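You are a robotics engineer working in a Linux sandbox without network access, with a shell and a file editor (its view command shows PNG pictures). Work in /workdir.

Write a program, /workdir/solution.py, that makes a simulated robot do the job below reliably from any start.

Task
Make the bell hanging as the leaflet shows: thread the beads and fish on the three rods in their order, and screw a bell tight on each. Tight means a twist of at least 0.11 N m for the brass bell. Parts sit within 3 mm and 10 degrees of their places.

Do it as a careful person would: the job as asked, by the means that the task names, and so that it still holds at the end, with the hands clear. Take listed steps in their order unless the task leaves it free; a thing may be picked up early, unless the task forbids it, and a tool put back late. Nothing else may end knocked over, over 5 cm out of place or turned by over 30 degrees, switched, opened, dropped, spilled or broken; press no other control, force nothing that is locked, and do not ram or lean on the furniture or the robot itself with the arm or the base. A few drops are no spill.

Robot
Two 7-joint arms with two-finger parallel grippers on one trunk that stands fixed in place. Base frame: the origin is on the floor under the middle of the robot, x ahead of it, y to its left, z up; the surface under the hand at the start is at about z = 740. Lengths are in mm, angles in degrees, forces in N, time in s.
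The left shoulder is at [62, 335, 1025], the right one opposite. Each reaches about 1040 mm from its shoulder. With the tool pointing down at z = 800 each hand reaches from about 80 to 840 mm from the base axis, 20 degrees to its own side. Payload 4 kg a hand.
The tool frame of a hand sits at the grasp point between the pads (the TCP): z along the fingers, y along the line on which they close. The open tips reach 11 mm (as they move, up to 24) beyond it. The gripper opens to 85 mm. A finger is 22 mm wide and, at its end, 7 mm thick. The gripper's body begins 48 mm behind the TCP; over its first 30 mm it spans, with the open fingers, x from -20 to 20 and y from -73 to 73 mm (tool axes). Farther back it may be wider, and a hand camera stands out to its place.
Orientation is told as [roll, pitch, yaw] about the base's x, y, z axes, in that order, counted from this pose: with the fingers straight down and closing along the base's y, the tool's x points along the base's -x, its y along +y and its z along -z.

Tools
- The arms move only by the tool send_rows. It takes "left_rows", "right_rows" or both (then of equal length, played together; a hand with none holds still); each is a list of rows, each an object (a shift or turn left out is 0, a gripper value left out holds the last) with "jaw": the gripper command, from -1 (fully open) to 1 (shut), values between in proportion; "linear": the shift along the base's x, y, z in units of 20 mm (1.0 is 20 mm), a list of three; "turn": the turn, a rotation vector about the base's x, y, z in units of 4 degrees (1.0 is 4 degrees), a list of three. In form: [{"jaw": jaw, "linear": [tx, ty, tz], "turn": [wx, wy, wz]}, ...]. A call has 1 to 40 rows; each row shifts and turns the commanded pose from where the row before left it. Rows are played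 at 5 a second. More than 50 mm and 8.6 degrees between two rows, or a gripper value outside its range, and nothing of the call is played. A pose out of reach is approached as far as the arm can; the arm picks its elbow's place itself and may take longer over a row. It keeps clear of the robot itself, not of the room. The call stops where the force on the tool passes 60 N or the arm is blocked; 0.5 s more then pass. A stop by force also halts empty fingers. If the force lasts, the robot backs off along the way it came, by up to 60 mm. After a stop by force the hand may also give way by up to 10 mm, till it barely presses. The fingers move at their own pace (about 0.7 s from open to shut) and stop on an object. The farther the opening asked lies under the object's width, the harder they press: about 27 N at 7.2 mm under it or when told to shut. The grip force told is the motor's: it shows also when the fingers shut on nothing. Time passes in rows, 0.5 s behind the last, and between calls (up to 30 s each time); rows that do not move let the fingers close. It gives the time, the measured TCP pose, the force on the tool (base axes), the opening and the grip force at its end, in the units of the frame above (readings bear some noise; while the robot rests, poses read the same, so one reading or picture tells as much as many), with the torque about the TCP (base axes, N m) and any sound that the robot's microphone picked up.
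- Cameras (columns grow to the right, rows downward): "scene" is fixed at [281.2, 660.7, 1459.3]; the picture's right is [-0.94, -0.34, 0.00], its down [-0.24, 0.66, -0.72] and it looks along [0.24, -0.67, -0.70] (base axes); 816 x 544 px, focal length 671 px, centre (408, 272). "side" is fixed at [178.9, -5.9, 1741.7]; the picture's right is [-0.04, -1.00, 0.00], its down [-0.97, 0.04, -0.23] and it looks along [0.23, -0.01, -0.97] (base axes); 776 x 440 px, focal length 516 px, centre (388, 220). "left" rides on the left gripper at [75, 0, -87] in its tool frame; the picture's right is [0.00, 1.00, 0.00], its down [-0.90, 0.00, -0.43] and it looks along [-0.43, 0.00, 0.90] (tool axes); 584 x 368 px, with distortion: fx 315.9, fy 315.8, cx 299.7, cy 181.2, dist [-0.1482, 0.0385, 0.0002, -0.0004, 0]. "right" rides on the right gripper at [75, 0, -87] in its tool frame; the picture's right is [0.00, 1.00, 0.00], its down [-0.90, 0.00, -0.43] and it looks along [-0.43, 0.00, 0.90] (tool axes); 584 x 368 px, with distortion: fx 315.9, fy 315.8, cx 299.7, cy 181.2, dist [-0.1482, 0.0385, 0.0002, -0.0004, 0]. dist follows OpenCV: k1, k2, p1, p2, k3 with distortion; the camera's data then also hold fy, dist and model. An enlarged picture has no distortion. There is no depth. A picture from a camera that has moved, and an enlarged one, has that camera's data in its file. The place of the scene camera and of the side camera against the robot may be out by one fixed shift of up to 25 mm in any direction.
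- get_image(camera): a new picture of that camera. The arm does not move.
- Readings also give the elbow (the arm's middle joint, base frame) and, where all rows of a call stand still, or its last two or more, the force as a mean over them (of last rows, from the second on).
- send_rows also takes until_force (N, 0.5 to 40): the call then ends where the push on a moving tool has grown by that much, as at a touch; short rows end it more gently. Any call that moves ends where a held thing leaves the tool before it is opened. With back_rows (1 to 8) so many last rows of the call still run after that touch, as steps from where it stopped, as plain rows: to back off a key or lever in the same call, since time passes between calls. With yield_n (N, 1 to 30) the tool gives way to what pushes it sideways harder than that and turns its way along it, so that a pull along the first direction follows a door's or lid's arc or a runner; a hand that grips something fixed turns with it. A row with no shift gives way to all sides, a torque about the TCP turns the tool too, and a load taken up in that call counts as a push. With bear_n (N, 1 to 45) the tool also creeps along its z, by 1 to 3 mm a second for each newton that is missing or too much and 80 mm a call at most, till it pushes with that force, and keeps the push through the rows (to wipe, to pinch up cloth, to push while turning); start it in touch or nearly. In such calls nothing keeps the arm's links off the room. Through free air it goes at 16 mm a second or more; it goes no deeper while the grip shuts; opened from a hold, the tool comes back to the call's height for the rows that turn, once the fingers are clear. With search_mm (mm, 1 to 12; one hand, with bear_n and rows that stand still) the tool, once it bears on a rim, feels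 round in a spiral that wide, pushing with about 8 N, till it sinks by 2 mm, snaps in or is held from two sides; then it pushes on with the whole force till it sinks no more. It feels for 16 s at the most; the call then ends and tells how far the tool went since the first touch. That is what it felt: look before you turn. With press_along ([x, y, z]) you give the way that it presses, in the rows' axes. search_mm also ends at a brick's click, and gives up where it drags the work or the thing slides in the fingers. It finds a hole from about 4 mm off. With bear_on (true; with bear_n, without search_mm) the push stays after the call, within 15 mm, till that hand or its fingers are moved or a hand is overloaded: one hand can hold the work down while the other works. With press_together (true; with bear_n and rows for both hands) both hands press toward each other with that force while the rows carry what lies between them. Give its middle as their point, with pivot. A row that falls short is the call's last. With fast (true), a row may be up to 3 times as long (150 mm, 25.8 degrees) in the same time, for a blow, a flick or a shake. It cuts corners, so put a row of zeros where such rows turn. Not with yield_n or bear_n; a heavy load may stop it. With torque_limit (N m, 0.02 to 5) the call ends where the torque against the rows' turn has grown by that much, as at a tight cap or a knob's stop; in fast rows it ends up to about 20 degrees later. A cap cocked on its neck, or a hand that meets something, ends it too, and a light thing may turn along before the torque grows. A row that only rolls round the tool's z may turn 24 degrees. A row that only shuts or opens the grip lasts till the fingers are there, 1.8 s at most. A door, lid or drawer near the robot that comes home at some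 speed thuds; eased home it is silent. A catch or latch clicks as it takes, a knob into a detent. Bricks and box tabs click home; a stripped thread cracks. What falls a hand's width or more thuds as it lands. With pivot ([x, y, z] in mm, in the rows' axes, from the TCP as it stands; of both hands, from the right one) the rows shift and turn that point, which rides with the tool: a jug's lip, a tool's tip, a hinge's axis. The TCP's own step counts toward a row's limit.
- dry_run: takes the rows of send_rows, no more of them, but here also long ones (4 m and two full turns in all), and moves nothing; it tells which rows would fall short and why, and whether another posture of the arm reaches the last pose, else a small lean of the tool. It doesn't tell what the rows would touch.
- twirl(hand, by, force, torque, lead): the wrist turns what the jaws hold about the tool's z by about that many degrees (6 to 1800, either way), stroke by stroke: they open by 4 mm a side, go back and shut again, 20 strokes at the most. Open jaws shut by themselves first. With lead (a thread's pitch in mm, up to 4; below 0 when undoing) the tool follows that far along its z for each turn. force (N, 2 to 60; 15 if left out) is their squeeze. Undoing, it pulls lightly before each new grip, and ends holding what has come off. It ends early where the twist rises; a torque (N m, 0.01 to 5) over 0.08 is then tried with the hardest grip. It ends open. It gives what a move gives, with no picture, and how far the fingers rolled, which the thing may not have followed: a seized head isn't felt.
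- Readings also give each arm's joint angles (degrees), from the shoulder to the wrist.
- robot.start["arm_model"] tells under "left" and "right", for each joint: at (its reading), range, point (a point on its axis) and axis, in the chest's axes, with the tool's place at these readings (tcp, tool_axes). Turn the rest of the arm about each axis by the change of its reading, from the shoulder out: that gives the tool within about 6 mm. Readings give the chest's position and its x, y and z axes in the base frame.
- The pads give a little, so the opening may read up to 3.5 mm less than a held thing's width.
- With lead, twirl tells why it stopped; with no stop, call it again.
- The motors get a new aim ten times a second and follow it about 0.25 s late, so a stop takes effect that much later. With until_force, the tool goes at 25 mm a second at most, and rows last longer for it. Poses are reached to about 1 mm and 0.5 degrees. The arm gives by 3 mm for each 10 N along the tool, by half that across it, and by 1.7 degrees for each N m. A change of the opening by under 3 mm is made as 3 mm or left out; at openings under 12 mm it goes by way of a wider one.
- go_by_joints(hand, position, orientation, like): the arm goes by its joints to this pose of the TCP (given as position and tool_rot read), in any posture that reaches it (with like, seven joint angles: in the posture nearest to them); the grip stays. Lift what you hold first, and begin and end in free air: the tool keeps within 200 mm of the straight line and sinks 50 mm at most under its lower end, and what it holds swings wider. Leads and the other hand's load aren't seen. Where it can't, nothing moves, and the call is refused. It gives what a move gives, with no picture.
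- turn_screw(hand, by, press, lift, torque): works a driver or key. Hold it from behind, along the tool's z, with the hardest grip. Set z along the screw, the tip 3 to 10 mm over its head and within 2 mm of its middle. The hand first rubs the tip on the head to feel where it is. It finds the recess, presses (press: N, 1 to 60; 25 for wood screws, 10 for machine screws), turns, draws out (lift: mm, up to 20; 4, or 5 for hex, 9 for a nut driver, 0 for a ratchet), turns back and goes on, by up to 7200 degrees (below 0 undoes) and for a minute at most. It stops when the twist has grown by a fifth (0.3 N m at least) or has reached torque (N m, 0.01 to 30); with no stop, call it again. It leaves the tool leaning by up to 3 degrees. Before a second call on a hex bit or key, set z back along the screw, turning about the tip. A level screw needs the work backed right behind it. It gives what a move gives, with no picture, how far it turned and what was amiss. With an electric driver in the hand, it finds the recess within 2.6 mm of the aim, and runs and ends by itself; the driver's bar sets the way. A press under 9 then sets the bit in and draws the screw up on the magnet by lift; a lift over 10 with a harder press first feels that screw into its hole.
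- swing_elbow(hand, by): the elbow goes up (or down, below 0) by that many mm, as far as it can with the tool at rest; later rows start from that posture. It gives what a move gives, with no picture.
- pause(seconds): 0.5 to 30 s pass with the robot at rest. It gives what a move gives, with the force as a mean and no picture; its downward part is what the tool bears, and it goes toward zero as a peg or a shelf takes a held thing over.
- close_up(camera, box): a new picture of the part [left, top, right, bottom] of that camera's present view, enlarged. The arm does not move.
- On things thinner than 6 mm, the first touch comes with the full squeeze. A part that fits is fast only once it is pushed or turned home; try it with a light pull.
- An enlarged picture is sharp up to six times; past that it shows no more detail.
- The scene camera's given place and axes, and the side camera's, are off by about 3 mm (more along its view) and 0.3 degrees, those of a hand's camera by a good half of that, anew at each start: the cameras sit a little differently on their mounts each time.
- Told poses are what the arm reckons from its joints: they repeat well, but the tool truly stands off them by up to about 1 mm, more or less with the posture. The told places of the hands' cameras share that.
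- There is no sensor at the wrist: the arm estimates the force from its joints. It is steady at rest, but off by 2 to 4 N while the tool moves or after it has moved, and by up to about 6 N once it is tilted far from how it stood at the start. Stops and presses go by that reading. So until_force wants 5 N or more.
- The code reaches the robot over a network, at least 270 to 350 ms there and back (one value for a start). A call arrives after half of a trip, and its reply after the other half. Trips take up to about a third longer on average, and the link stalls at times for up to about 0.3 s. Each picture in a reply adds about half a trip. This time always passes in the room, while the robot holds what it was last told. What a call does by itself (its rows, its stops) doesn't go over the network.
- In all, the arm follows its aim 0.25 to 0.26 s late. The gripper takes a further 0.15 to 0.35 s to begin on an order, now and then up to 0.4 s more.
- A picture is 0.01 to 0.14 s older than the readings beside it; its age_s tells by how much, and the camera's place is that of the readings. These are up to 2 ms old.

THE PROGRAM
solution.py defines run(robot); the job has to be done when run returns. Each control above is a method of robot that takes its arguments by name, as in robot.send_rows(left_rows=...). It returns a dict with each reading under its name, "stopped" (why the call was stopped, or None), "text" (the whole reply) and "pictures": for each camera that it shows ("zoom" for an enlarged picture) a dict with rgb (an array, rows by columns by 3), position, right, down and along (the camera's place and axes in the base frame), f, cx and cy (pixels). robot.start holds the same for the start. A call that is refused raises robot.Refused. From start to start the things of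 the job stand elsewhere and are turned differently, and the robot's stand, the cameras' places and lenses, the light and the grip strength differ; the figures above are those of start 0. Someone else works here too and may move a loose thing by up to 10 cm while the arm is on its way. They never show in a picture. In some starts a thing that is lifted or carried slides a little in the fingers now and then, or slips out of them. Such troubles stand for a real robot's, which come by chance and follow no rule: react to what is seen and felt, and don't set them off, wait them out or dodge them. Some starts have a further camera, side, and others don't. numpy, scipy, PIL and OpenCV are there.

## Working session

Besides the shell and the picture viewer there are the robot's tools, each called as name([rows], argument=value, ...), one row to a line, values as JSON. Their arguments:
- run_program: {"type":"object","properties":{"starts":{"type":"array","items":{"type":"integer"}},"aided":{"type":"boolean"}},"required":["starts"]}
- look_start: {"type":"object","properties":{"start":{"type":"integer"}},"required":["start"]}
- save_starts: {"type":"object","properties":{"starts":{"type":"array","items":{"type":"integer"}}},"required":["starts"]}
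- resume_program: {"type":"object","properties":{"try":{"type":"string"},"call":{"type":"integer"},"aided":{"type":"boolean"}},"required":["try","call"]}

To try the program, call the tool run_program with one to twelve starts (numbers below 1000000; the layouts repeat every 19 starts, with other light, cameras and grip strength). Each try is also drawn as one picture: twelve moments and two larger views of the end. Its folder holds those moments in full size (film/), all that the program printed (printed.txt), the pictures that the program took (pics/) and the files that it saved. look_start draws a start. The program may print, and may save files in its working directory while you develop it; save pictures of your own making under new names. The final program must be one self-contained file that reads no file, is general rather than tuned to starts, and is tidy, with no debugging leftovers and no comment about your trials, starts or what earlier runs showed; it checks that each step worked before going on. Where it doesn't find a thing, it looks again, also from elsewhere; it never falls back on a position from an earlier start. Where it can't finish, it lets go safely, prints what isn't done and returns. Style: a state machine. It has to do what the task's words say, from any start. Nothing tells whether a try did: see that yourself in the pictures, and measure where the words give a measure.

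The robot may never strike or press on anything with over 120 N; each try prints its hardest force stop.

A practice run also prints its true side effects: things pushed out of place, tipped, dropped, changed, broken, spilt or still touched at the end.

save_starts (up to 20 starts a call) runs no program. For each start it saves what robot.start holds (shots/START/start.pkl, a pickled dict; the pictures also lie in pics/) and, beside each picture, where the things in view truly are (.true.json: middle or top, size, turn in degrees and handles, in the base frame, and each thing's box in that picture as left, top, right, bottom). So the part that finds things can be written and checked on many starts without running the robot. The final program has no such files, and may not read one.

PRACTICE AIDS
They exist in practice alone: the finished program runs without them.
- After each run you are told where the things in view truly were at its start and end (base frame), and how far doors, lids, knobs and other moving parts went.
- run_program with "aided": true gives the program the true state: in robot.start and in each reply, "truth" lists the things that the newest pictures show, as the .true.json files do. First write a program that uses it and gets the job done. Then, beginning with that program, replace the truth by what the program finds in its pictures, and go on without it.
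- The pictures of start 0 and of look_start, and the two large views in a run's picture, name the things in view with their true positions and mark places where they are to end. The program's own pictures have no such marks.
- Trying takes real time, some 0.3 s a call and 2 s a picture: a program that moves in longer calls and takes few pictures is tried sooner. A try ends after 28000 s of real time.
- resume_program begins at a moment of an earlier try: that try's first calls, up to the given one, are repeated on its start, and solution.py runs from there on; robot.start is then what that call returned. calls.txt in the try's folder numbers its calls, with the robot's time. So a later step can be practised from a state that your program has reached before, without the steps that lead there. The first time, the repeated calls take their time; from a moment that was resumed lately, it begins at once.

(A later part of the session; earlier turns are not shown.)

```bash
cd /workdir && cat src/p2_vision.py src/p3_find.py
```

```text
# ---------------------------------------------------------------- pictures

FLAT = (0.1, 0.01, 0.01)     # the doubt in height and tilt of a thing that lies on a known level


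def camera_pose(picture):
    axes = np.array([picture["right"], picture["down"], picture["along"]], float).T
    return Pose(np.array(picture["position"], float), axes)


def sample(image, uv):
    """The image at the pixel places uv (rows by columns by 2)."""
    uv = uv.astype(np.float32)
    return cv2.remap(image, uv[..., 0], uv[..., 1], cv2.INTER_LINEAR, borderMode=cv2.BORDER_REPLICATE)


class View:
    """An undistorted picture from a hand's camera, and where it was taken from."""

    def __init__(self, picture, tool, gap, mount_error):
        self.rgb = picture["rgb"].astype(np.float32) / 255
        self.f, self.centre = picture["f"], np.array([picture["cx"], picture["cy"]]) - 0.5
        self.tool, self.told = tool, camera_pose(picture)
        self.correct(mount_error)
        self.clear = np.zeros(self.rgb.shape[:2], np.uint8)
        self.clear[2:-2, 2:-2] = 1
        for low, high in hand_boxes(gap)[:8]:
            self.hide(tool.to_base(box_corners(low, high)))
        red, green, blue = cv2.split(cv2.GaussianBlur(self.rgb, (0, 0), 0.7))
        self.tones = cv2.merge([(red + green + blue) / 3, 1.3 * (red - green), (red + green) / 2 - blue])

    def correct(self, mount_error):
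        """Sets the camera off its told place by a shift and a turn in the tool's axes."""
        R = self.tool.R
        self.camera = Pose(self.told.p + R @ mount_error.p, R @ mount_error.R @ R.T @ self.told.R)

    def project(self, points):
        seen = self.camera.to_local(points)
        return seen[..., :2] / np.maximum(seen[..., 2:], 1.0) * self.f + self.centre

    def scale(self, point):
        """Pixels per mm at that point."""
        return self.f / max(self.camera.to_local(point)[2], 1.0)

    def on_level(self, uv, z):
        """Where the rays through the pixels meet the level z."""
        x = (np.asarray(uv, float) - self.centre) / self.f
        rays = np.concatenate([x, np.ones_like(x[..., :1])], -1) @ self.camera.R.T
        return self.camera.p + rays * (z - self.camera.p[2]) / np.minimum(rays[..., 2:], -1e-3)

    def paint(self, mask, points, value, grow=0.0):
        """Fills the picture of a convex thing, cut off 30 mm before the lens, and grow mm round it."""
        depths = self.camera.to_local(points)[:, 2] - 30
        cuts = [a + (b - a) * da / (da - db) for b, db in zip(points[depths <= 0], depths[depths <= 0])
                for a, da in zip(points[depths > 0], depths[depths > 0])]
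        points = np.vstack([points[depths > 0], *cuts])
        if len(points):
            hull = cv2.convexHull(np.round(self.project(points)).astype(np.int32))
            cv2.fillConvexPoly(mask, hull, value)
            if grow:
                width = 2 * grow * min(self.scale(points.mean(0)), 10.0)
                cv2.polylines(mask, [hull], True, value, max(1, int(width)))

    def hide(self, points, grow=0.0):
        """Marks what lies behind this convex thing as not to be seen."""
        self.paint(self.clear, points, 0, grow)

    def shows(self, uv):
        u, v = np.moveaxis(np.round(uv).astype(int), -1, 0)
        height, width = self.clear.shape
        return self.clear[np.clip(v, 0, height - 1), np.clip(u, 0, width - 1)] > 0


@dataclass
class Outline:
    """Samples of the edges that a shape shows in a view."""
    points: np.ndarray
    uv: np.ndarray
    normals: np.ndarray
    weights: np.ndarray
    lighter: np.ndarray
    outer: np.ndarray

    def only(self, keep):
        return Outline(*(a[keep] for a in vars(self).values()))


def outline(shape, pose, view, spacing=1.0):
    """The shape's edges, sampled every spacing mm; the normals point outward."""
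    gap_px = spacing * view.scale(pose.p)
    hulls, lines = [], []
    for piece in shape.pieces:
        points = pose.to_base(piece)
        uv = view.project(points)
        order = cv2.convexHull(uv.astype(np.float32), returnPoints=False)[:, 0]
        hulls.append(uv[order])
        lines.append((points[order], uv[order], 1.0, 0))
    to_camera = unit(pose.to_local(view.camera.p))
    for crease in shape.creases:
        if to_camera @ crease.facing > np.cos(np.radians(crease.seen_within)):
            points = pose.to_base(crease.line)
            uv = view.project(points)
            way = 1 if cv2.contourArea(uv.astype(np.float32), True) > 0 else -1
            lines.append((points[::way], uv[::way], crease.weight, crease.lighter))
    found = []
    for i, (points, uv, weight, lighter) in enumerate(lines):
        edges = np.roll(uv, -1, 0) - uv
        lengths = np.linalg.norm(edges, axis=1) + 1e-9
        ends = np.cumsum(lengths)
        count = max(int(ends[-1] / gap_px), 4)
        at = (np.arange(count) + 0.5) * ends[-1] / count
        k = np.searchsorted(ends, at)
        part = (1 - (ends[k] - at) / lengths[k])[:, None]
        places = points[k] + part * (points[(k + 1) % len(points)] - points[k])
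        seen = view.project(places)
        keep = np.ones(count, bool)
        for j, hull in enumerate(hulls if i < len(hulls) else []):
            if j != i:
                outward = unit(np.roll(hull, -1, 0) - hull) @ [[0, -1], [1, 0]]
                keep &= (seen @ outward.T - (hull * outward).sum(1)).max(1) > (-0.01 if j > i else 0.2)
        normals = (edges[k] / lengths[k, None]) @ [[0, -1], [1, 0]]
        found.append((places[keep], seen[keep], normals[keep],
                      *(np.full(keep.sum(), a) for a in (weight, lighter, i < len(hulls)))))
    return Outline(*map(np.concatenate, zip(*found)))


def nearest_edges(view, line, reach):
    """How far along its normal (pixels) each sample finds an edge, and how distinct that is (0 to 1)."""
    scale = view.scale(line.points.mean(0))
    stride = max(1.0, reach * scale / 12)
    half = int(max(reach * scale / stride, 2.0)) + 3
    offsets = np.arange(-half, half + 1) * stride
    across = line.uv[:, None] + offsets[:, None] * line.normals[:, None]
    along = stride * line.normals[:, None] @ [[0, -1], [1, 0]]
    tones = sum(sample(view.tones, across + k * along) for k in (-1, 0, 1)) / 3
    change = (tones[:, 2:] - tones[:, :-2]) / (0.1 + tones[:, :, :1].mean(1, keepdims=True))
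    slope = np.where(line.lighter[:, None] == 0, np.linalg.norm(change, axis=2),
                     np.maximum(line.lighter[:, None] * change[..., 0], 0))
    before, middle, after = slope[:, :-2], slope[:, 1:-1], slope[:, 2:]
    offsets = offsets[2:-2]
    merit = np.sqrt(middle) * ((middle >= before) & (middle > after))
    merit *= np.exp(-0.5 * (offsets / max(0.7 * reach * scale, 1.5)) ** 2)
    best = merit.argmax(1)
    a, b, c = (s[np.arange(len(best)), best] for s in (before, middle, after))
    shift = np.clip(0.5 * (a - c) / np.minimum(a - 2 * b + c, -1e-6), -0.5, 0.5)
    distinct = b ** 2 / (b ** 2 + 0.08 ** 2) * (merit.max(1) > 0)
    return offsets[best] + shift * stride, distinct


@dataclass
class Matches:
    """Edge samples, the way each has to move to meet the picture's edge, and by how much."""
    points: np.ndarray
    ways: np.ndarray
    misses: np.ndarray
    weights: np.ndarray
    hits: np.ndarray
    wanted: np.ndarray

    def rows(self, pivot):
        """How the misses answer to a shift and to a turn about the pivot."""
        return np.c_[self.ways, np.radians(np.cross(self.points - pivot, self.ways))]

    def share(self):
        """The share of the edges that the pictures bear out."""
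        return self.hits.sum() / max(self.wanted.sum(), 1e-9)

    def merit(self):
        """The length of edge that is borne out, less what chance would give."""
        return self.hits.sum() - 0.25 * self.wanted.sum()


def match(shapes, pose, views, reach, spacing=1.0):
    found = [(np.zeros((0, 3)),) * 2 + (np.zeros(0),) * 4]
    for view in views:
        for shape in shapes:
            line = outline(shape, pose, view, spacing)
            line = line.only(view.shows(line.uv))
            if len(line.uv) < 3:
                continue
            misses, distinct = nearest_edges(view, line, reach)
            depth = view.camera.to_local(line.points)[:, 2]
            misses *= depth / view.f
            x = (line.uv - view.centre) / view.f
            ways = np.c_[line.normals, -(line.normals * x).sum(1)] @ view.camera.R.T
            close = np.exp(-0.5 * (misses / np.maximum(0.35, 0.7 * depth / view.f)) ** 2)
            weights = line.weights * spacing
            found.append((line.points, ways, misses, weights * distinct, weights * distinct * close, weights))
    return Matches(*map(np.concatenate, zip(*found)))


def robust_step(rows, misses, weights, reach, stiffness, pull):
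    """The least-squares step, held by a prior, that heeds only the misses that agree."""
    step = np.zeros(len(pull))
    for _ in range(4):
        w = weights / 0.5 ** 2 / (1 + ((misses - rows @ step) / (0.35 * reach)) ** 2) ** 2
        step = np.linalg.solve(stiffness + rows.T @ (w[:, None] * rows),
                               stiffness @ pull + rows.T @ (w * misses))
    return step


def fit(shapes, pose, views, doubt, axes=np.eye(3), reach=3.0, spacing=1.0):
    """Moves the shapes, as one body, onto the edges in the views.

    doubt tells how far the pose may be out: three shifts and three turns, along axes.
    Returns the pose and how its edges match there.
    """
    frame = np.kron(np.eye(2), axes)
    stiffness = frame @ np.diag(np.asarray(doubt, float) ** -2) @ frame.T
    first = pose
    for span in np.r_[np.geomspace(reach, 0.6, 6), 0.6]:
        found = match(shapes, pose, views, span, spacing)
        pull = np.r_[first.p - pose.p, turn_of(first.R @ pose.R.T)]
        step = robust_step(found.rows(pose.p), found.misses, found.weights, span, stiffness, pull)
        pose = Pose(pose.p + step[:3], turn(step[3:]) @ pose.R)
    return pose, found


def calibrate(bar, views):
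    """Finds how a hand's camera truly sits on it from views of the bare bar, and the bar with it.

    Unknown are the bar's x, y and yaw, the camera's shift and turn in the tool frame, and for
    each view the little by which the tool stood off its told place.
    """
    shapes = [BAR, *ROD_SHAPES.values()]
    doubt = np.r_[20, 20, 5, 3, 3, 4, 0.3, 0.3, 0.3, np.full(3 * len(views), 0.3)]
    x = np.zeros(len(doubt))
    for span in np.r_[np.geomspace(6.0, 0.7, 8), 0.7, 0.7]:
        pose = Pose(bar.p + [x[0], x[1], 0], turn(Z, x[2]) @ bar.R)
        error = Pose(x[3:6], turn(x[6:9]))
        blocks, found = [], []
        for i, view in enumerate(views):
            view.correct(error)
            seen = match(shapes, pose.shifted(x[9 + 3 * i:12 + 3 * i]), [view], span, 2.0)
            block = np.zeros((len(seen.misses), len(x)))
            block[:, :3] = seen.rows(pose.p)[:, [0, 1, 5]]
            block[:, 3:9] = -seen.rows(view.camera.p) @ np.kron(np.eye(2), view.tool.R)
            block[:, 9 + 3 * i:12 + 3 * i] = seen.ways
            blocks.append(block)
            found.append(seen)
        x += robust_step(np.vstack(blocks), np.concatenate([f.misses for f in found]),
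                         np.concatenate([f.weights for f in found]), span, np.diag(doubt ** -2), -x)
    return pose, error, min(f.share() for f in found)


# ---------------------------------------------------------------- finding things

PAINT_HUES = {"red": (-12, 10), "orange": (11, 24), "gold": (23, 64), "green": (85, 165), "blue": (205, 240)}
LEAST_SATURATION = np.array([(20, 0.42), (26, 0.58), (38, 0.58), (48, 0.45), (56, 0.36), (85, 0.33),
                             (165, 0.33), (205, 0.40)]).T     # by hue: highest where bare wood lies
KINDS = {"red bead": (BEAD, "red"), "yellow bead": (BEAD, "gold"), "white bead": (BEAD, "white"),
         "green fish": (FISH, "green"), "orange fish": (FISH, "orange"), "blue fish": (FISH, "blue"),
         "bell": (BELL, "gold")}
MAT_TINT = np.array([0.94, 1.0, 1.06])


def colour_maps(view, mat=None):
    """For each colour, how like it each pixel is: from -1 to 1, and 0 where the view is hidden.

    The mat, given by its corners, sets the white balance and the measure of what is dark.
    """
    rgb, dark = cv2.GaussianBlur(view.rgb, (0, 0), 0.8), 0.3
    on_mat = np.zeros_like(view.clear)
    if mat is not None:
        view.paint(on_mat, mat, 1)
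    pixels = rgb[(on_mat & view.clear) > 0][::5]
    pixels = pixels[np.ptp(pixels, axis=1) < 0.3 * pixels.max(1)]
    if len(pixels) > 800:
        grey = np.median(pixels, axis=0) / MAT_TINT
        dark = grey.mean()
        rgb = rgb * np.clip(dark / grey, 0.85, 1.18).astype(np.float32)
    hue, saturation, value = cv2.split(cv2.cvtColor(rgb, cv2.COLOR_RGB2HSV))
    scale, maps = view.scale(view.on_level(view.centre, MAT_Z)), {}
    vivid = (saturation - np.interp(hue, *LEAST_SATURATION)) / 0.08
    speck = cv2.getStructuringElement(cv2.MORPH_ELLIPSE, (2 * int(2 * scale) + 1,) * 2)
    for name, (first, last) in PAINT_HUES.items():
        in_range = ((last - first) / 2 - np.abs(wrap(hue - (first + last) / 2))) / 3
        maps[name] = cv2.morphologyEx(np.minimum(vivid, in_range).astype(np.float32), cv2.MORPH_CLOSE, speck)
    light, pale = (value / dark - 1.45) / 0.2, rgb.min(2)
    ground = cv2.morphologyEx(pale, cv2.MORPH_OPEN, np.ones((int(30 * scale),) * 2))
    maps["paper"] = np.minimum(light, (0.17 - saturation) / 0.04)
    maps["white"] = np.minimum(maps["paper"], ((pale - ground) / (ground + 0.1) - 0.2) / 0.1)
    maps["wood"] = np.minimum(light, (saturation - 0.25) / 0.05)
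    maps["dark"] = np.minimum(-light, (0.3 - saturation) / 0.05)
    return {name: (np.clip(m, -1, 1) * view.clear).astype(np.float32) for name, m in maps.items()}


class Plan:
    """A map of the table from above: rows run along x, columns along y."""

    def __init__(self, low, high, cell):
        self.low, self.cell = np.array(low[:2], float), cell
        self.size = tuple(np.ceil((np.array(high[:2]) - self.low) / cell).astype(int))

    def places(self, z):
        rows, columns = np.indices(self.size) * self.cell
        return np.dstack([rows + self.low[0], columns + self.low[1], np.full(self.size, z)])

    def index(self, points):
        cells = np.round((np.asarray(points)[..., :2] - self.low) / self.cell).astype(int)
        return tuple(np.moveaxis(np.clip(cells, 0, np.array(self.size) - 1), -1, 0))

    def footprint(self, points):
        mask = np.zeros(self.size, np.uint8)
        corners = (points[:, 1::-1] - self.low[::-1]) / self.cell
        cv2.fillConvexPoly(mask, cv2.convexHull(np.round(16 * corners).astype(np.int32)), 1, shift=4)
        return mask > 0

    def mosaic(self, views, maps, z):
        """The mean of the views' maps over the level z."""
        places, total, count = self.places(z), 0.0, 1e-6
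        for view, likeness in zip(views, maps):
            uv = view.project(places)
            total, count = total + sample(likeness, uv) * view.shows(uv), count + view.shows(uv)
        return (total / count).astype(np.float32)

    def best_place(self, likeness, inner, outer, z, yaws):
        """Where the patch inner lies on the colour, with the rest of outer off it, and how well (to 1)."""
        half = self.cell * np.ceil(np.linalg.norm(outer, axis=1).max() / self.cell)
        around = Plan([-half, -half], [half + self.cell] * 2, self.cell)
        best = (-np.inf, None)
        for yaw in yaws:
            R = turn(Z, yaw)
            inside = around.footprint(inner @ R.T)
            rim = around.footprint(outer @ R.T) & ~inside
            kernel = (inside / inside.sum() - rim / rim.sum()) / 2
            scores = cv2.filter2D(likeness, -1, kernel.astype(np.float32), borderType=cv2.BORDER_CONSTANT)
            _, score, _, (column, row) = cv2.minMaxLoc(scores)
            if score > best[0]:
                best = (score, Pose(np.r_[self.low + self.cell * np.array([row, column]), z], R))
        return best[1], best[0]


@dataclass(eq=False)
class Part:
    kind: str
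    pose: Pose
    share: float = 0.0
    merit: float = 0.0
    views: int = 0
    failures: int = 0

    @property
    def shape(self):
        return KINDS[self.kind][0]

    @property
    def paint(self):
        return KINDS[self.kind][1]

    def points(self):
        return self.pose.to_base(self.shape.points)

    def tilt(self):
        return angle(self.pose.R[:, 2], Z)

    def fitted(self, views, doubt, **options):
        """This part, moved onto its edges in the views."""
        pose, found = fit([self.shape], self.pose, views, doubt, **options)
        return replace(self, pose=pose, share=found.share(), merit=found.merit(), views=len(views))

    def overlaps(self, other):
        """Whether the two are sightings of the same thing."""
        apart = np.linalg.norm((self.pose.p - other.pose.p)[:2])
        return self.paint == other.paint and apart < (17 if self.shape is other.shape is BEAD else 24)

    def silhouette(self, view, grow=0.0):
        mask = np.zeros_like(view.clear)
        for piece in self.shape.pieces:
            view.paint(mask, self.pose.to_base(piece), 1, grow)
        return mask > 0

    def seen(self, view):
        """The share of it that lies in the open in this view."""
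        return view.shows(view.project(self.points()[::7])).mean()

    def cover(self, view, maps):
        """The share of what shows of it that has its colour."""
        shown = self.silhouette(view) & (view.clear > 0)
        return (maps[self.paint][shown] > 0).sum() / max(shown.sum(), 1)

    def spill(self, view, maps):
        """The share of its near surroundings that has its colour too."""
        around = self.silhouette(view, 6.0) & ~self.silhouette(view, 2.0) & (view.clear > 0)
        return (maps["paper" if self.paint == "white" else self.paint][around] > 0).sum() / max(around.sum(), 1)


def attitudes(shape):
    """The ways in which a part can lie, each with the pieces of it that show its colour then."""
    yaws = [turn(Z, yaw) for yaw in range(0, 360, 15)]
    if shape is FISH:
        turns = yaws + [R @ turn(X, 90) for R in yaws]
    elif shape is BELL:
        turns = [np.eye(3), turn(X, 180)] + [R @ turn(X, tilt) for R in yaws for tilt in (68, 88)]
    else:
        turns = [np.eye(3)] + [R @ turn(X, 90) for R in yaws[:12:2]]
    mouth_only = [(np.eye(3), shape.pieces[-1:])] if shape is BELL else []    # its wall mirrors the mat
    return [(R, shape.pieces) for R in turns] + mouth_only


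def rest_height(shape, R):
    return -(shape.points @ R[2]).min()


def guesses(view, likeness, seed, kind, level):
    """The part in each attitude, laid over the colour near the pixel seed, with the area (mm2) it gains."""
    shape, half, shift = KINDS[kind][0], 40, 22
    scale = view.scale(view.on_level(seed, level + 12))
    steps = np.arange(-half - shift, half + shift + 1) * scale
    patch = sample(likeness, seed + np.dstack(np.meshgrid(steps, steps)))
    found = []
    for R, pieces in attitudes(shape):
        z = level + rest_height(shape, R)
        pose = Pose(view.on_level(seed, z), R)
        mask = np.zeros((2 * half + 1,) * 2, np.float32)
        for piece in pieces:
            corners = (view.project(pose.to_base(piece)) - seed) / scale + half
            cv2.fillConvexPoly(mask, cv2.convexHull(np.round(corners).astype(np.int32)), 1.0)
        _, area, _, place = cv2.minMaxLoc(cv2.matchTemplate(patch, mask, cv2.TM_CCORR))
        middle = view.on_level(seed + (np.array(place) - shift) * scale, z)
        found.append((area, Part(kind, Pose(middle, R))))
    return found


def distinct(parts, count):
    """The first few of these parts that differ plainly in kind or attitude."""
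    def unlike(a, b):
        axes = (0, 2) if a.shape is FISH else (2,)
        return a.kind != b.kind or any(angle(a.pose.R[:, k], b.pose.R[:, k]) > 25 for k in axes)

    kept = []
    for part in parts:
        if len(kept) < count and all(unlike(part, other) for other in kept):
            kept.append(part)
    return kept


def spot(view, maps, level_at):
    """For each loose part that shows in the view, the likeliest ways to read it, the best first."""
    found = []
    scale = view.scale(view.on_level(view.centre, MAT_Z))
    for paint in dict.fromkeys(paint for _, paint in KINDS.values()):
        likeness = maps[paint].copy()
        seeds = cv2.GaussianBlur(likeness, (0, 0), 3.5 * scale)
        for _ in range(12):
            _, strength, _, seed = cv2.minMaxLoc(seeds)
            if strength < 0.15:
                break
            cv2.circle(seeds, seed, int(18 * scale), -1.0, -1)
            level = level_at(view.on_level(seed, MAT_Z + 10))
            options = sorted((guess for kind in KINDS if KINDS[kind][1] == paint
                              for guess in guesses(view, likeness, np.array(seed, float), kind, level)),
                             key=lambda guess: -guess[0])
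            parts = [part for area, part in options if area > max(0.55 * options[0][0], 70)]
            parts = distinct([part for part in parts if part.tilt() < 1][:1] + parts, 5)
            parts = sorted((part.fitted([view], (5, 5, 2, 5, 5, 10), reach=4, spacing=2.0) for part in parts),
                           key=lambda part: -part.merit)
            if parts and parts[0].merit > 0:
                taken = parts[0].silhouette(view, 4.0)
                likeness[taken], seeds[taken] = -1.0, -1.0
                if parts[0].seen(view) > 0.6 and parts[0].spill(view, maps) < 0.25:
                    found.append([part for part in parts if part.merit > 0.3 * parts[0].merit])
    return found


def turned_to_hole(bead, view):
    """The bead, turned so that its hole lies on the darkest spot that it shows."""
    scale, middle = view.scale(bead.pose.p), view.project(bead.pose.p)
    steps = np.arange(-14, 14.1, 0.5)
    offsets = np.dstack(np.meshgrid(steps, steps))
    light = sample(view.tones, middle + offsets * scale)[..., 0] + 0.05
    pit = cv2.GaussianBlur(light, (0, 0), 2.5) / cv2.GaussianBlur(light, (0, 0), 7.0)
    within = np.linalg.norm(offsets, axis=2) < 7.0
    across = offsets[within][pit[within].argmin()] / 7.5
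    axis = view.camera.R[:, :2] @ across + np.sqrt(1 - across @ across) * unit(view.camera.p - bead.pose.p)
    return replace(bead, pose=Pose(bead.pose.p, turn(swing(Z, axis))))


def measure(readings, eyes, views):
    """The reading of a part that several views bear out best, placed by all of them together.

    eyes tells from where each reading was made, as its depth along that ray is in doubt.
    """
    spacing = 1.0 if views[-1].scale(readings[0].pose.p) > 2.5 else 2.0
    doubt, rises = ((5, 5, 5, 12, 12, 10), (0, -5, 5, -10, 10)) if len(views) > 1 else ((5, 5, 1, 8, 8, 10), (0,))
    parts = []
    for part in readings:
        ray = part.pose.p - eyes[part]
        pose = max((part.pose.shifted(rise * ray / ray[2]) for rise in rises),
                   key=lambda pose: match([part.shape], pose, views, 1.5, 2.0).share())
        parts.append(Part(part.kind, pose).fitted(views, doubt, spacing=spacing))
    best = max(parts, key=lambda part: part.merit)
    if best.shape is BEAD:
        turned = turned_to_hole(best, views[-1]).fitted(views, doubt, reach=2, spacing=spacing)
        best = max(best, turned, key=lambda part: part.merit)
    return best
```

```bash
cd /workdir && cat src/p3b_bench.py
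```

```text
# ---------------------------------------------------------------- what is known of the table

def find_bar(view):
    """The bar's pose from a view of the whole table, or None."""
    plan = Plan((150, -600), (1000, 600), 3.0)
    red = plan.mosaic([view], [colour_maps(view)["red"]], BAR_Z)
    pose, score = plan.best_place(red, rectangle(BAR_SIZE), rectangle(BAR_SIZE, 15), BAR_Z, range(-88, 90, 4))
    pose, found = fit([BAR, *ROD_SHAPES.values()], pose, [view], (10, 10, *FLAT, 4), reach=8, spacing=3)
    return pose if score > 0.6 and found.share() > 0.4 else None


class Bench:
    """The bar, what stands round it, the loose parts, and the parts on the rods."""

    def __init__(self, bar):
        self.bar, self.holder = bar, bar.at_height(HOLDER_Z)
        self.mat, self.leaflet, self.strips = None, None, []
        self.loose, self.stacks = [], {rod: [] for rod in RODS}
        self.plan = Plan(bar.p - [450, 650, 0], bar.p + [450, 650, 0], 1.0)

    def find_fixtures(self, views):
        """Finds the mat, the peg strips and the leaflet; tells whether all of them showed."""
        beside_bar = self.bar.at_height(MAT_Z).to_base(rectangle((220, 420)))
        maps = [colour_maps(view, beside_bar) for view in views]
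        plan = Plan(self.bar.p - [400, 520, 0], self.bar.p + [400, 520, 0], 3.0)
        yaw, scores = heading(self.bar.R[:, 0]), []

        def mosaic(colour, z):
            return plan.mosaic(views, [m[colour] for m in maps], z)

        def find_plate(likeness, size, z, yaws):
            pose, score = plan.best_place(likeness, rectangle(size), rectangle(size, 15), z, yaws)
            scores.append(score)
            return fit([plate(size)], pose, views, (5, 5, *FLAT, 3), reach=6, spacing=4)[0]

        self.mat = find_plate(mosaic("dark", MAT_Z), MAT_SIZE, MAT_Z, yaw + np.arange(-10, 11, 2))
        wood = mosaic("wood", STRIP_Z)
        wood[~plan.footprint(self.mat.to_base(rectangle(MAT_SIZE, -6)))] = -1
        self.strips = []
        for size, _, _ in STRIPS:
            self.strips.append(find_plate(wood, size, STRIP_Z, range(-88, 90, 4)))
            wood[plan.footprint(self.strips[-1].to_base(rectangle(size, 10)))] = -1
        paper = mosaic("paper", LEAFLET_Z)
        paper[self.mat.to_local(plan.places(TABLE_Z))[..., 0] < MAT_SIZE[0] / 2] = 0
        width = LEAFLET_SIZE[1]
        foot, score = plan.best_place(paper, rectangle((24, width)) + 12 * X, rectangle((48, width + 60)),
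                                      LEAFLET_Z, yaw + np.arange(-30, 31, 2))
        self.leaflet = fit([LEAFLET], Pose(foot.p, foot.R @ turn(Y, LEAFLET_LEAN - 90)), views,
                           (8, 8, 1, 0.01, 3, 3), foot.R, reach=10, spacing=5)[0]
        return min(scores + [score]) > 0.45

    def level_at(self, point):
        """The height of what lies under a loose part at this place."""
        floors = [(pose, size, STRIP_Z) for pose, (size, _, _) in zip(self.strips, STRIPS)]
        for pose, size, z in floors + [(self.holder, HOLDER_SIZE, HOLDER_Z), (self.mat, MAT_SIZE, MAT_Z)]:
            if np.all(np.abs(pose.to_local(point)[:2]) < np.array(size) / 2 + 1):
                return z
        return TABLE_Z

    def rod_tip(self, rod):
        y, length = RODS[rod]
        return self.bar.to_base([0, y, length])

    def next_seat(self, rod, shape):
        """Where the next part on this rod belongs, with a fish's head to the left."""
        height = sum(2 * part.shape.half_height for part in self.stacks[rod]) + shape.half_height
        return self.bar @ Pose(np.array([0, RODS[rod][0], height]), turn(Z, -90))

    def threaded(self):
        return [part for stack in self.stacks.values() for part in stack]

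    def move_bar(self, bar):
        for part in self.threaded():
            part.pose = bar @ self.bar.inverse() @ part.pose
        self.bar = bar

    def solids(self, without):
        """All that stands on the table, but for the leaflet and one part, as convex sets of points."""
        yield self.bar.to_base(block(np.add(BAR_SIZE, (0, 32)), 20))
        yield self.holder.to_base(rectangle(HOLDER_SIZE))
        yield from (self.bar.to_base(rod.points) for rod in ROD_SHAPES.values())
        if self.mat:
            yield self.mat.to_base(rectangle(MAT_SIZE, 3))
        for pose, (size, pegs, height) in zip(self.strips, STRIPS):
            yield pose.to_base(rectangle(size))
            yield from (pose.to_base(ring(2.2, height, 8) + x * X) for x in pegs)
        for part in self.loose + self.threaded():
            if part is not without:
                yield from map(part.pose.to_base, part.shape.pieces)

    def colours(self, view):
        return colour_maps(view, self.mat.to_base(rectangle(MAT_SIZE)))

    def hide_work(self, view):
        """Hides what could pass for a loose part: the work itself and the leaflet's drawings."""
        view.hide(self.bar.to_base(block(np.add(BAR_SIZE, (0, 32)), 20, 2)))
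        view.hide(self.leaflet.to_base(LEAFLET.points), 2)
        for rod in ROD_SHAPES.values():
            view.hide(self.bar.to_base(rod.points), 2)
        for part in self.threaded():
            view.hide(part.points(), 3)

    def update(self, views):
        """Brings the loose parts in line with new views."""
        holder, sightings, covers = self.holder.to_base(block(HOLDER_SIZE, 21, 2)), [], {}
        for view in views:
            self.hide_work(view)
            maps = self.colours(view)
            view.paint(maps["white"], holder, 0.0)
            sightings += [(readings, view) for readings in spot(view, maps, self.level_at)]
            for part in self.loose:
                if part.seen(view) > 0.6:
                    covers[part] = max(covers.get(part, 0.0), part.cover(view, maps))
        self.loose = [part for part in self.loose if covers.get(part, 1.0) > 0.25]
        sightings.sort(key=lambda sighting: -sighting[0][0].merit)
        while sightings:
            first = sightings[0][0][0]
            eyes = {part: view.camera.p for readings, view in sightings if first.overlaps(readings[0])
                    for part in readings}
            sightings = [sighting for sighting in sightings if not first.overlaps(sighting[0][0])]
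            part = measure(distinct(eyes, 4), eyes, [view for view in views if first.seen(view) > 0.6])
            near_mat = np.all(np.abs(self.mat.to_local(part.pose.p)[:2]) < np.array(MAT_SIZE) / 2 + 190)
            if near_mat and part.share > 0.38:
                part.failures = max((old.failures for old in self.loose if part.overlaps(old)), default=0)
                self.loose = [old for old in self.loose if not part.overlaps(old)] + [part]


class Terrain:
    """How high things stand over each place of the table, widened by several margins."""

    FINGER_MARGINS, TRAVEL_MARGIN = (5, 3, 1), 15

    def __init__(self, bench, without=None):
        self.plan = bench.plan
        heights = np.full(self.plan.size, TABLE_Z, np.float32)
        for points in bench.solids(without):
            np.maximum(heights, points[:, 2].max(), out=heights, where=self.plan.footprint(points))
        if bench.leaflet:
            sheet = bench.leaflet.shifted(3 * bench.leaflet.R[:, 2])
            under = self.plan.footprint(sheet.to_base(rectangle(LEAFLET_SIZE, 6) + LEAFLET_SIZE[0] / 2 * X))
            rise = (sheet.p - self.plan.places(0.0)[under]) @ sheet.R[:, 2] / sheet.R[2, 2]
            heights[under] = np.maximum(heights[under], rise)
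        self.bare = heights
        self.heights = {m: cv2.dilate(heights, cv2.getStructuringElement(cv2.MORPH_ELLIPSE, (2 * m + 1,) * 2))
                        for m in self.FINGER_MARGINS}
        self.heights[self.TRAVEL_MARGIN] = cv2.dilate(heights, np.ones((2 * self.TRAVEL_MARGIN + 1,) * 2))

    def clearance(self, points, margin):
        """How far the points could sink before they touch."""
        return float((points[:, 2] - self.heights[margin][self.plan.index(points)]).min())

    def room(self, tool, opening, width):
        """The margin that the fingers keep beside things at this pose; 0 where the hand does not fit."""
        fingers, body = map(tool.to_base, hand_points(opening, width))
        margin = next((m for m in self.FINGER_MARGINS if self.clearance(fingers, m) >= 2), 0)
        return margin if margin and self.clearance(body, 3) >= 3 else 0

    def raised_clear(self, tool, points):
        """The tool pose, raised if its points (tool frame) would come close to anything."""
        return tool.shifted(max(0.0, 8 - self.clearance(tool.to_base(points), 5)) * Z)

    def free_spots(self, near, count):
        """Bare places on the mat: the roomy ones near that point first."""
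        room = cv2.distanceTransform((np.abs(self.bare - MAT_Z) < 1).astype(np.uint8), cv2.DIST_L2, 3)
        places = self.plan.places(MAT_Z)
        worth = np.where(room > 24, np.minimum(room, 70) - 0.1 * np.linalg.norm(places - near, axis=2), -np.inf)
        spots = []
        while len(spots) < count and np.isfinite(worth.max()):
            row, column = np.unravel_index(worth.argmax(), worth.shape)
            spots.append(places[row, column])
            worth[max(row - 40, 0):row + 40, max(column - 40, 0):column + 40] = -np.inf
        return spots
```

```bash
cd /workdir && cat src/p4_arm.py src/p5_plan.py
```

```text
# ---------------------------------------------------------------- the arms

class Blocked(Exception):
    """A move did not get where it was meant to."""


class Dropped(Exception):
    """The part has left the fingers."""


class Kinematics:
    """The arm's joints, to tell beforehand which poses it reaches and in what posture."""

    EASY = np.array([0.0, 20.0, -25.0, 85.0, 10.0, 80.0, 0.0])
    PULL = np.array([0.3, 0.3, 1.0, 0.0, 0.3, 0.3, 0.0])
    SPARE = np.array([10.0, 10.0, 10.0, 1.0, 10.0, 5.0, 15.0])

    def __init__(self, start, side):
        model = start["arm_model"][side]
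        chest = Pose(np.array(start["chest position"]), np.array(start["chest axes"]).T)
        self.at = np.array(model["at"])
        self.low, self.high = np.array(model["range"]).T
        self.points = chest.to_base(model["point"])
        self.axes = unit(np.array(model["axis"]) @ chest.R.T)
        self.tool = chest @ Pose(np.array(model["tcp"]), np.array(model["tool_axes"]).T)
        self.shoulder = self.points[1]
        self.hand_length = np.linalg.norm(self.points[5] - self.tool.p)
        self.span = (np.linalg.norm(self.points[3] - self.points[1])
                     + np.linalg.norm(self.points[5] - self.points[3]))
        self.roll_per_yaw = float(np.sign(self.axes[6] @ Z))

    def forward(self, q):
        moved = Pose(np.zeros(3))
        points, axes = np.empty((7, 3)), np.empty((7, 3))
        for i in range(7):
            points[i], axes[i] = moved.to_base(self.points[i]), moved.R @ self.axes[i]
            R = turn(axes[i], q[i] - self.at[i])
            moved = Pose(points[i] - R @ points[i], R) @ moved
        return moved @ self.tool, points, axes

    def stretch(self, pose):
        """The distance from shoulder to wrist at this tool pose."""
        return np.linalg.norm(pose.backed(self.hand_length).p - self.shoulder)

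    def within_reach(self, pose):
        """The pose, moved level toward or away from the shoulder if the arm could not take it up."""
        wrist = pose.backed(self.hand_length).p - self.shoulder
        stretch = np.clip(np.linalg.norm(wrist), 290.0, self.span - 4)
        level = np.sqrt(max(stretch ** 2 - wrist[2] ** 2, 0.0)) * unit(wrist[:2])
        return pose.shifted(np.r_[level - wrist[:2], 0.0])

    def strain(self, pose):
        """How near its limits the arm is at this pose: 0 at ease, infinite where it does not reach."""
        stretch = self.stretch(pose)
        q = self.solve(pose) if stretch < self.span - 2 else None
        if q is None:
            return np.inf
        return (max(0.0, stretch - self.span + 30) / 15 + max(0.0, 350 - stretch) / 40
                + max(0.0, abs(q[6]) - 125) / 15 + max(0.0, abs(q[5]) - 100) / 10)

    def solve(self, pose):
        """Joint angles for this tool pose in an easy posture, or None."""
        wrist = pose.backed(self.hand_length).p
        if not 250 < self.stretch(pose) < self.span + 5 or wrist[0] < 150:
            return None
        q = self.EASY.copy()
        q[0] = np.sign(self.axes[0] @ Z) * heading(wrist - self.shoulder) - 15
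        yaw_error = pose.lean_and_yaw()[1] - self.forward(q)[0].lean_and_yaw()[1]
        q[6] = self.roll_per_yaw * wrap(yaw_error)
        low, high = self.low + self.SPARE, self.high - self.SPARE
        for _ in range(40):
            tool, points, axes = self.forward(q)
            error = np.r_[pose.p - tool.p, 4 * turn_of(pose.R @ tool.R.T)]
            J = np.r_[np.radians(np.cross(axes, tool.p - points)).T, 4 * axes.T]
            q[6] = wrap(q[6])
            inside = np.clip(q, low + 4, high - 4)
            cramped = (inside != q) & (np.arange(7) != 3)
            pull = 1e-3 * np.where(cramped, 30.0, self.PULL) + 1e-4
            aim = np.where(cramped, inside, np.where(self.PULL > 0, self.EASY, q))
            step = np.linalg.solve(J.T @ J + np.diag(pull), J.T @ error + pull * (aim - q))
            q += step * min(1.0, 25.0 / np.abs(step).max())
            q[3] = max(q[3], self.low[3])
            if np.abs(step).max() < 0.2:
                break
        fits = np.linalg.norm(error) < 2.5 and np.all((q > low) & (q < high))
        return q if fits else None


class Arm:
    """One arm with its gripper and camera."""

    def __init__(self, robot, side):
        self.robot, self.side, self.sign = robot, side, 1 if side == "left" else -1
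        self.joints = Kinematics(robot.start, side)
        self.lens = robot.start["pictures"][side]
        self.take(robot.start, resync=True)
        self.mount = self.pose.inverse() @ camera_pose(self.lens)
        self.mount_error = Pose(np.zeros(3))
        self.load = np.zeros((0, 3))

    def take(self, reply, resync=False):
        """Keeps the readings of a reply."""
        self.reply = reply
        R = Rotation.from_euler("xyz", self.reading("tool_rot"), degrees=True).as_matrix()
        self.pose = Pose(self.reading("position"), R @ TOOL_DOWN)
        self.q = self.reading("joint angles")
        self.gap = float(self.reading("finger_gap"))
        if resync or reply["stopped"]:
            self.aim = self.pose
        return reply["stopped"]

    def reading(self, name):
        return np.array(self.reply[f"{self.side}_{name}"], float)

    def rows(self, poses):
        return [{"linear": ((b.p - a.p) / 20).tolist(), "turn": (turn_of(b.R @ a.R.T) / 4).tolist()}
                for a, b in zip([self.aim] + poses, poses)]

    def send(self, rows, **options):
        stopped = self.take(self.robot.send_rows(**{f"{self.side}_rows": rows}, **options))
        if stopped and "left the tool" in stopped:
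            raise Dropped
        return stopped

    def play(self, poses, **options):
        """Follows the poses; returns why the arm stopped early, or None."""
        for first in range(0, len(poses), 40):
            batch = poses[first:first + 40]
            rows = self.rows(batch)
            self.aim = batch[-1]
            stopped = self.send(rows, **options)
            if not stopped and np.linalg.norm(self.pose.p - self.aim.p) > 4:
                stopped = self.send([{}] * 3)
            if not stopped and np.linalg.norm(self.pose.p - self.aim.p) > 6:
                self.aim, stopped = self.pose, "fell short"
            if stopped:
                return stopped
        return None

    def line(self, pose, step=25.0, **options):
        return self.play(between(self.aim, pose, step), **options)

    def settle(self, pose):
        """Goes to a nearby pose and takes out most of what the arm lands beside it."""
        stopped = self.line(pose)
        for _ in range(2):
            error = pose.p - self.pose.p
            if stopped or np.abs(error[:2]).max() < 0.4:
                break
            stopped = self.line(self.aim.shifted(0.6 * error))
        return stopped

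    def set_gap(self, gap):
        return self.send([{"jaw": float(np.clip(1 - 2 * gap / 85.0, -1, 1))}])

    def points(self):
        """The hand as it stands, with what it holds, in the tool frame."""
        gap = 5 * round(self.gap / 5)
        return np.vstack([*hand_points(gap, gap), self.load])

    def route(self, goal, terrain):
        """Poses that lead to the goal: straight up, across just clear of the terrain, straight down."""
        q = self.joints.solve(goal)
        if q is None:
            raise Blocked("out of reach")
        short = wrap(goal.lean_and_yaw()[1] - self.aim.lean_and_yaw()[1])
        by_wrist = self.joints.roll_per_yaw * (q[6] - self.q[6])
        way = [self.aim] + between(self.aim, goal, 28, short + 360.0 * round((by_wrist - short) / 360.0))
        if terrain is not None:
            points, order = self.points(), np.arange(len(way))
            apart = np.abs(order[:, None] - order)
            for _ in range(2):
                way = [self.joints.within_reach(pose) for pose in way]
                need = np.array([pose.p[2] + 15 - terrain.clearance(pose.to_base(points), terrain.TRAVEL_MARGIN)
                                 for pose in way])
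                floor = (need - 25 * np.maximum(apart - 1, 0)).max(1)
                way = [pose.at_height(max(pose.p[2], z)) for pose, z in zip(way, floor)]
        way = [self.joints.within_reach(pose) for pose in way]
        poses = []
        for a, b in zip([self.aim] + way, way + [goal]):
            poses += between(a, b, 40) + [b] * (b is way[0] or b is way[-1] or b is goal)
        return poses

    def reaches(self, poses):
        """Whether the robot itself finds that it can follow the poses."""
        rows = self.rows(poses[::-1][::len(poses) // 40 + 1][::-1])
        return "fall short" not in self.robot.dry_run(**{f"{self.side}_rows": rows})["text"]

    def fly(self, goal, terrain):
        """Travels to the goal, by way of a fresh posture if the present one does not get there."""
        poses = self.route(goal, terrain)
        if not self.reaches(poses):
            self.go_home(terrain)
            poses = self.route(goal, terrain)
            if not self.reaches(poses):
                raise Blocked("no way there")
        stopped = self.play(poses)
        if not stopped and np.linalg.norm(self.pose.p - goal.p) > 2.5:
            self.aim = self.pose
            stopped = self.line(goal)
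        if stopped:
            raise Blocked(stopped)

    def go_home(self, terrain=None):
        """Takes up an easy posture, high over this arm's side of the table."""
        home = Pose(np.array([400.0, 280.0 * self.sign, 1100.0]), tool_turn(90 * self.sign))
        if terrain is not None:
            self.play(self.route(home, terrain))
        if self.pose.p[2] < 1000:
            self.line(self.joints.within_reach(self.pose.at_height(1050)), 40)
        angles = Rotation.from_matrix(home.R @ TOOL_DOWN).as_euler("xyz", degrees=True)
        try:
            self.take(self.robot.go_by_joints(hand=self.side, position=home.p.tolist(), orientation=angles.tolist(),
                                              like=self.joints.solve(home).tolist()), resync=True)
        except self.robot.Refused as refusal:
            raise Blocked(str(refusal))

    def park(self, terrain):
        self.fly(Pose(np.array([360.0, 480.0 * self.sign, 1080.0]), tool_turn(90 * self.sign)), terrain)

    def pose_to_see(self, point, distance, R, off_axis=(0.0, 0.0)):
        """The tool pose with axes R that has the point at that distance from the camera.

        off_axis is how far right and down of the picture's middle it is to show, in degrees.
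        """
        ray = unit(np.r_[np.tan(np.radians(off_axis)), 1.0])
        return Pose(point - R @ self.mount.to_base(distance * ray), R)

    def picture(self, point=None, radius=None):
        """An enlarged picture that shows a ball around the point, or else the whole view."""
        height, width = self.lens["rgb"].shape[:2]
        box = np.array([0.0, 0.0, width, height])
        if point is not None:
            seen = (self.pose @ self.mount.shifted(self.mount_error.p)).to_local(point)
            x = seen[:2] / seen[2]
            k1, k2 = self.lens["dist"][:2]
            middle = (x * (1 + k1 * (x @ x) + k2 * (x @ x) ** 2) * self.lens["f"]
                      + [self.lens["cx"], self.lens["cy"]])
            half = np.array([width / height, 1.0]) * np.clip(
                radius * self.lens["f"] / seen[2], height / 12, height / 2)
            middle = np.clip(middle, half, box[2:] - half)
            box = np.r_[middle - half, middle + half]
        picture = self.robot.close_up(camera=self.side, box=[int(round(b)) for b in box])["pictures"]["zoom"]
        self.pose = camera_pose(picture) @ self.mount.inverse()
        return View(picture, self.pose, self.gap, self.mount_error)


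# ---------------------------------------------------------------- choosing grips and places

MOST_LEAN = 55.0            # of the tool from the vertical
MOST_SLANT = 30.0           # of the tool from a part's hole, for threading
BELL_SEAT = 3.0             # a bell stands this much higher before it is screwed on
ROOM_COST = {5: 0.0, 3: 0.7, 1: 3.0, 0: np.inf}


@dataclass
class Hold:
    """How a part sits in the hand."""
    shape: Shape
    held: Pose               # the part in the tool frame
    width: float
    opening: float

    def upright(self):
        """The same hold, with the end of the hole that faces the palm as the part's top where it has two."""
        if self.shape is BELL or self.held.R[2, 2] <= 0:
            return self
        return replace(self, held=Pose(self.held.p, self.held.R @ turn(X, 180)))

    def slant(self):
        return angle(self.held.R[:, 2], -Z)

    def tool_for(self, part_pose):
        return part_pose @ self.held.inverse()

    def threadable(self):
        """Whether it can go on a rod as it is held; a fish has to be held by its sides."""
        return self.slant() < MOST_SLANT + 1 and abs(self.width - self.shape.width) < 1

    def least_fall(self, attitude):
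        """How far over the mat the part is, in this attitude, when the hand is just clear of it."""
        tool = self.tool_for(Pose(rest_height(self.shape, attitude) * Z, attitude))
        if angle(tool.R[:, 2], -Z) > MOST_LEAN:
            return np.inf
        return max(0.5, 2.2 - tool.to_base(np.vstack(hand_points(self.opening, self.width)))[:, 2].min())

    def resting_attitude(self):
        """How the part can be set down from this hold: standing if possible, else on its side, or None."""
        if self.least_fall(np.eye(3)) < (4.5 if self.shape is BEAD else 2.0):
            return np.eye(3)
        on_side = turn(swing(unit(self.held.R[2] * [self.shape is not FISH, 1, 0]), -Z))
        return on_side if self.least_fall(on_side) < 6 else None


@dataclass
class Grip:
    arm: Arm
    part: Part
    tool: Pose
    hold: Hold
    cost: float


@dataclass
class Pinch:
    """A line along which the pads can close on a part, in the part's frame."""
    closing: np.ndarray
    width: float
    middle: np.ndarray
    depths: tuple            # how far the tips may reach past the middle, the best first
    sides: tuple = (0, 3, -3, 6, -6)


def pinches(shape):
    ends = [Pinch(s * Z, 2 * shape.half_height, 0 * Z, (5, 3, 1)) for s in (1, -1)]
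    if shape is FISH:
        return (ends + [Pinch(s * Y, 14.0, 2 * X, (2, -1, -4, -7), (0, 4, -4, 9, -9)) for s in (1, -1)]
                + [Pinch(s * X, 56.0, 5 * X, (5, 3, 1, -1)) for s in (1, -1)])
    middle, depths = (9 * Z, (9, 6, 3)) if shape is BELL else (0 * Z, (5, 3.5, 2))
    return ends + [Pinch(turn(Z, a) @ Y, shape.width, middle, depths) for a in range(0, 360, 15)]


def approaches(part):
    """The ways in which the hand can come at the part, cheapest first: cost, tool axes (part frame), pinch."""
    found = []
    for pinch in pinches(part.shape):
        closing = pinch.closing
        for slant in range(-180, 180, 10) if abs(part.pose.R[2] @ closing) < 0.5 else ():
            along = turn(closing, slant) @ (Y if closing[2] else -Z)
            lean, off_hole = angle(part.pose.R @ along, -Z), angle(along, -Z)
            if part.shape is not BELL:
                off_hole = min(off_hole, 180 - off_hole)
            if lean <= MOST_LEAN:
                found.append((lean / 20 + off_hole / 14, np.c_[np.cross(closing, along), closing, along], pinch))
    return sorted(found, key=lambda approach: approach[0])


def holds(part, R, pinch):
    """The holds of one approach, cheapest first: cost, tool pose, hold.

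    They differ by where the part comes to lie on the pads, and by the opening.
    """
    options = [(0.4 * (pinch.depths[0] - depth) + 0.25 * abs(side) + (11 - spare) / 3, depth, side, spare)
               for depth in pinch.depths for side in pinch.sides for spare in (11, 7)]
    for cost, depth, side, spare in sorted(options):
        tool = Pose(pinch.middle + R @ [side, 0, depth - tip_reach(pinch.width)], R)
        yield cost, part.pose @ tool, Hold(part.shape, tool.inverse(), pinch.width, pinch.width + spare).upright()


class Planner:
    """Chooses how to take a part, and how to stand the hand to thread it or set it down."""

    def __init__(self, bench, arms):
        self.bench, self.arms = bench, arms

    @staticmethod
    def turning(arm, tool):
        """A small cost for turning the hand away from how it stands."""
        return np.linalg.norm(turn_of(tool.R @ arm.pose.R.T)) / 200

    def threading(self, arm, hold, rod, terrain):
        """Where the part is to be let go on the rod, and the cost; None if it can't be threaded so."""
        seat = self.bench.next_seat(rod, hold.shape)
        seat = seat.shifted((BELL_SEAT if hold.shape is BELL else 0.8) * Z)
        slide = self.bench.rod_tip(rod)[2] - seat.p[2] + hold.shape.half_height
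        best = (None, np.inf)
        turned = [seat @ Pose(np.zeros(3), turn(Z, yaw)) for yaw in range(0, 1 if hold.shape is FISH else 360, 20)]
        for pose in sorted(turned, key=lambda pose: self.turning(arm, hold.tool_for(pose))):
            tool = hold.tool_for(pose)
            cost = self.turning(arm, tool)
            if cost < best[1] - 0.2:
                rise = next((rise for rise in np.arange(0, max(slide - 12, 1), 3.0)
                             if terrain.room(tool.shifted(rise * Z), hold.opening, hold.width) >= 3), np.inf)
                cost += rise / 30
            if cost < best[1] - 0.2:
                cost += arm.joints.strain(tool.shifted((slide + 8) * Z))
            if cost < best[1] - 0.2:
                best = (pose.shifted(rise * Z), cost)
        return best

    def setting_down(self, arm, hold, terrain):
        """A pose for the part on a free spot of the mat that both arms reach, or None."""
        attitude = hold.resting_attitude()
        if attitude is None:
            return None
        height = rest_height(hold.shape, attitude) + hold.least_fall(attitude)
        best = (None, np.inf)
        for rank, spot in enumerate(terrain.free_spots(np.array([420.0, 0.0, MAT_Z]), 8)):
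            for yaw in range(0, 360, 20):
                pose = Pose(spot + height * Z, turn(Z, yaw) @ attitude)
                tool = hold.tool_for(pose)
                cost = 0.5 * rank + self.turning(arm, tool)
                if cost < best[1]:
                    cost += ROOM_COST[terrain.room(tool, hold.opening, hold.width)]
                if cost < best[1]:
                    cost += arm.joints.strain(tool) + arm.joints.strain(tool.shifted(60 * Z))
                if cost < best[1]:
                    best = (pose, cost)
        return best[0]

    def grip(self, part, rod, busy_arm, shunned):
        """The cheapest grip that brings the part toward the rod (or to a free spot, with no rod), or None.

        Grips that are turned like one of the shunned (arm, tool pose) pairs nearby are left out.
        """
        terrain, best, least, onward = Terrain(self.bench, without=part), None, np.inf, {}

        def strain(arm, tool):
            if any(other is arm and np.linalg.norm(pose.p - tool.p) < 60
                   and np.linalg.norm(turn_of(pose.R @ tool.R.T)) < 35 for other, pose in shunned):
                return np.inf
            return max(arm.joints.strain(tool), arm.joints.strain(tool.backed(60)))

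        def onward_cost(arm, hold):
            axes = hold.held.R if hold.shape is FISH else hold.held.R[:, 2]
            key = (arm, hold.opening, *np.round(np.r_[hold.held.p, axes.ravel()], 1))
            if key not in onward:
                direct = self.threading(arm, hold, rod, terrain)[1] if rod and hold.threadable() else np.inf
                attitude = hold.resting_attitude()
                by_way_of_mat = np.inf if attitude is None else 8.0 if attitude[2, 2] > 0.5 else 16.0
                onward[key] = min(direct, by_way_of_mat)
            return onward[key]

        for approach_cost, R, pinch in approaches(part):
            strains = {}
            for hold_cost, tool, hold in holds(part, R, pinch):
                if approach_cost + hold_cost + (0 if rod and hold.threadable() else 8) > least:
                    break
                room = min(terrain.room(tool.backed(back), hold.opening, hold.width) for back in (0, 15, 35))
                for arm in self.arms if room else ():
                    cost = (approach_cost + hold_cost + ROOM_COST[room] + self.turning(arm, tool)
                            + (arm is not busy_arm) + max(0.0, -arm.sign * tool.p[1] - 100) / 60)
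                    if cost < least and arm not in strains:
                        strains[arm] = strain(arm, tool)
                    if cost < least and cost + strains[arm] < least:
                        cost += strains[arm] + onward_cost(arm, hold)
                        if cost < least:
                            best, least = Grip(arm, part, tool, hold, cost), cost
        return best
```

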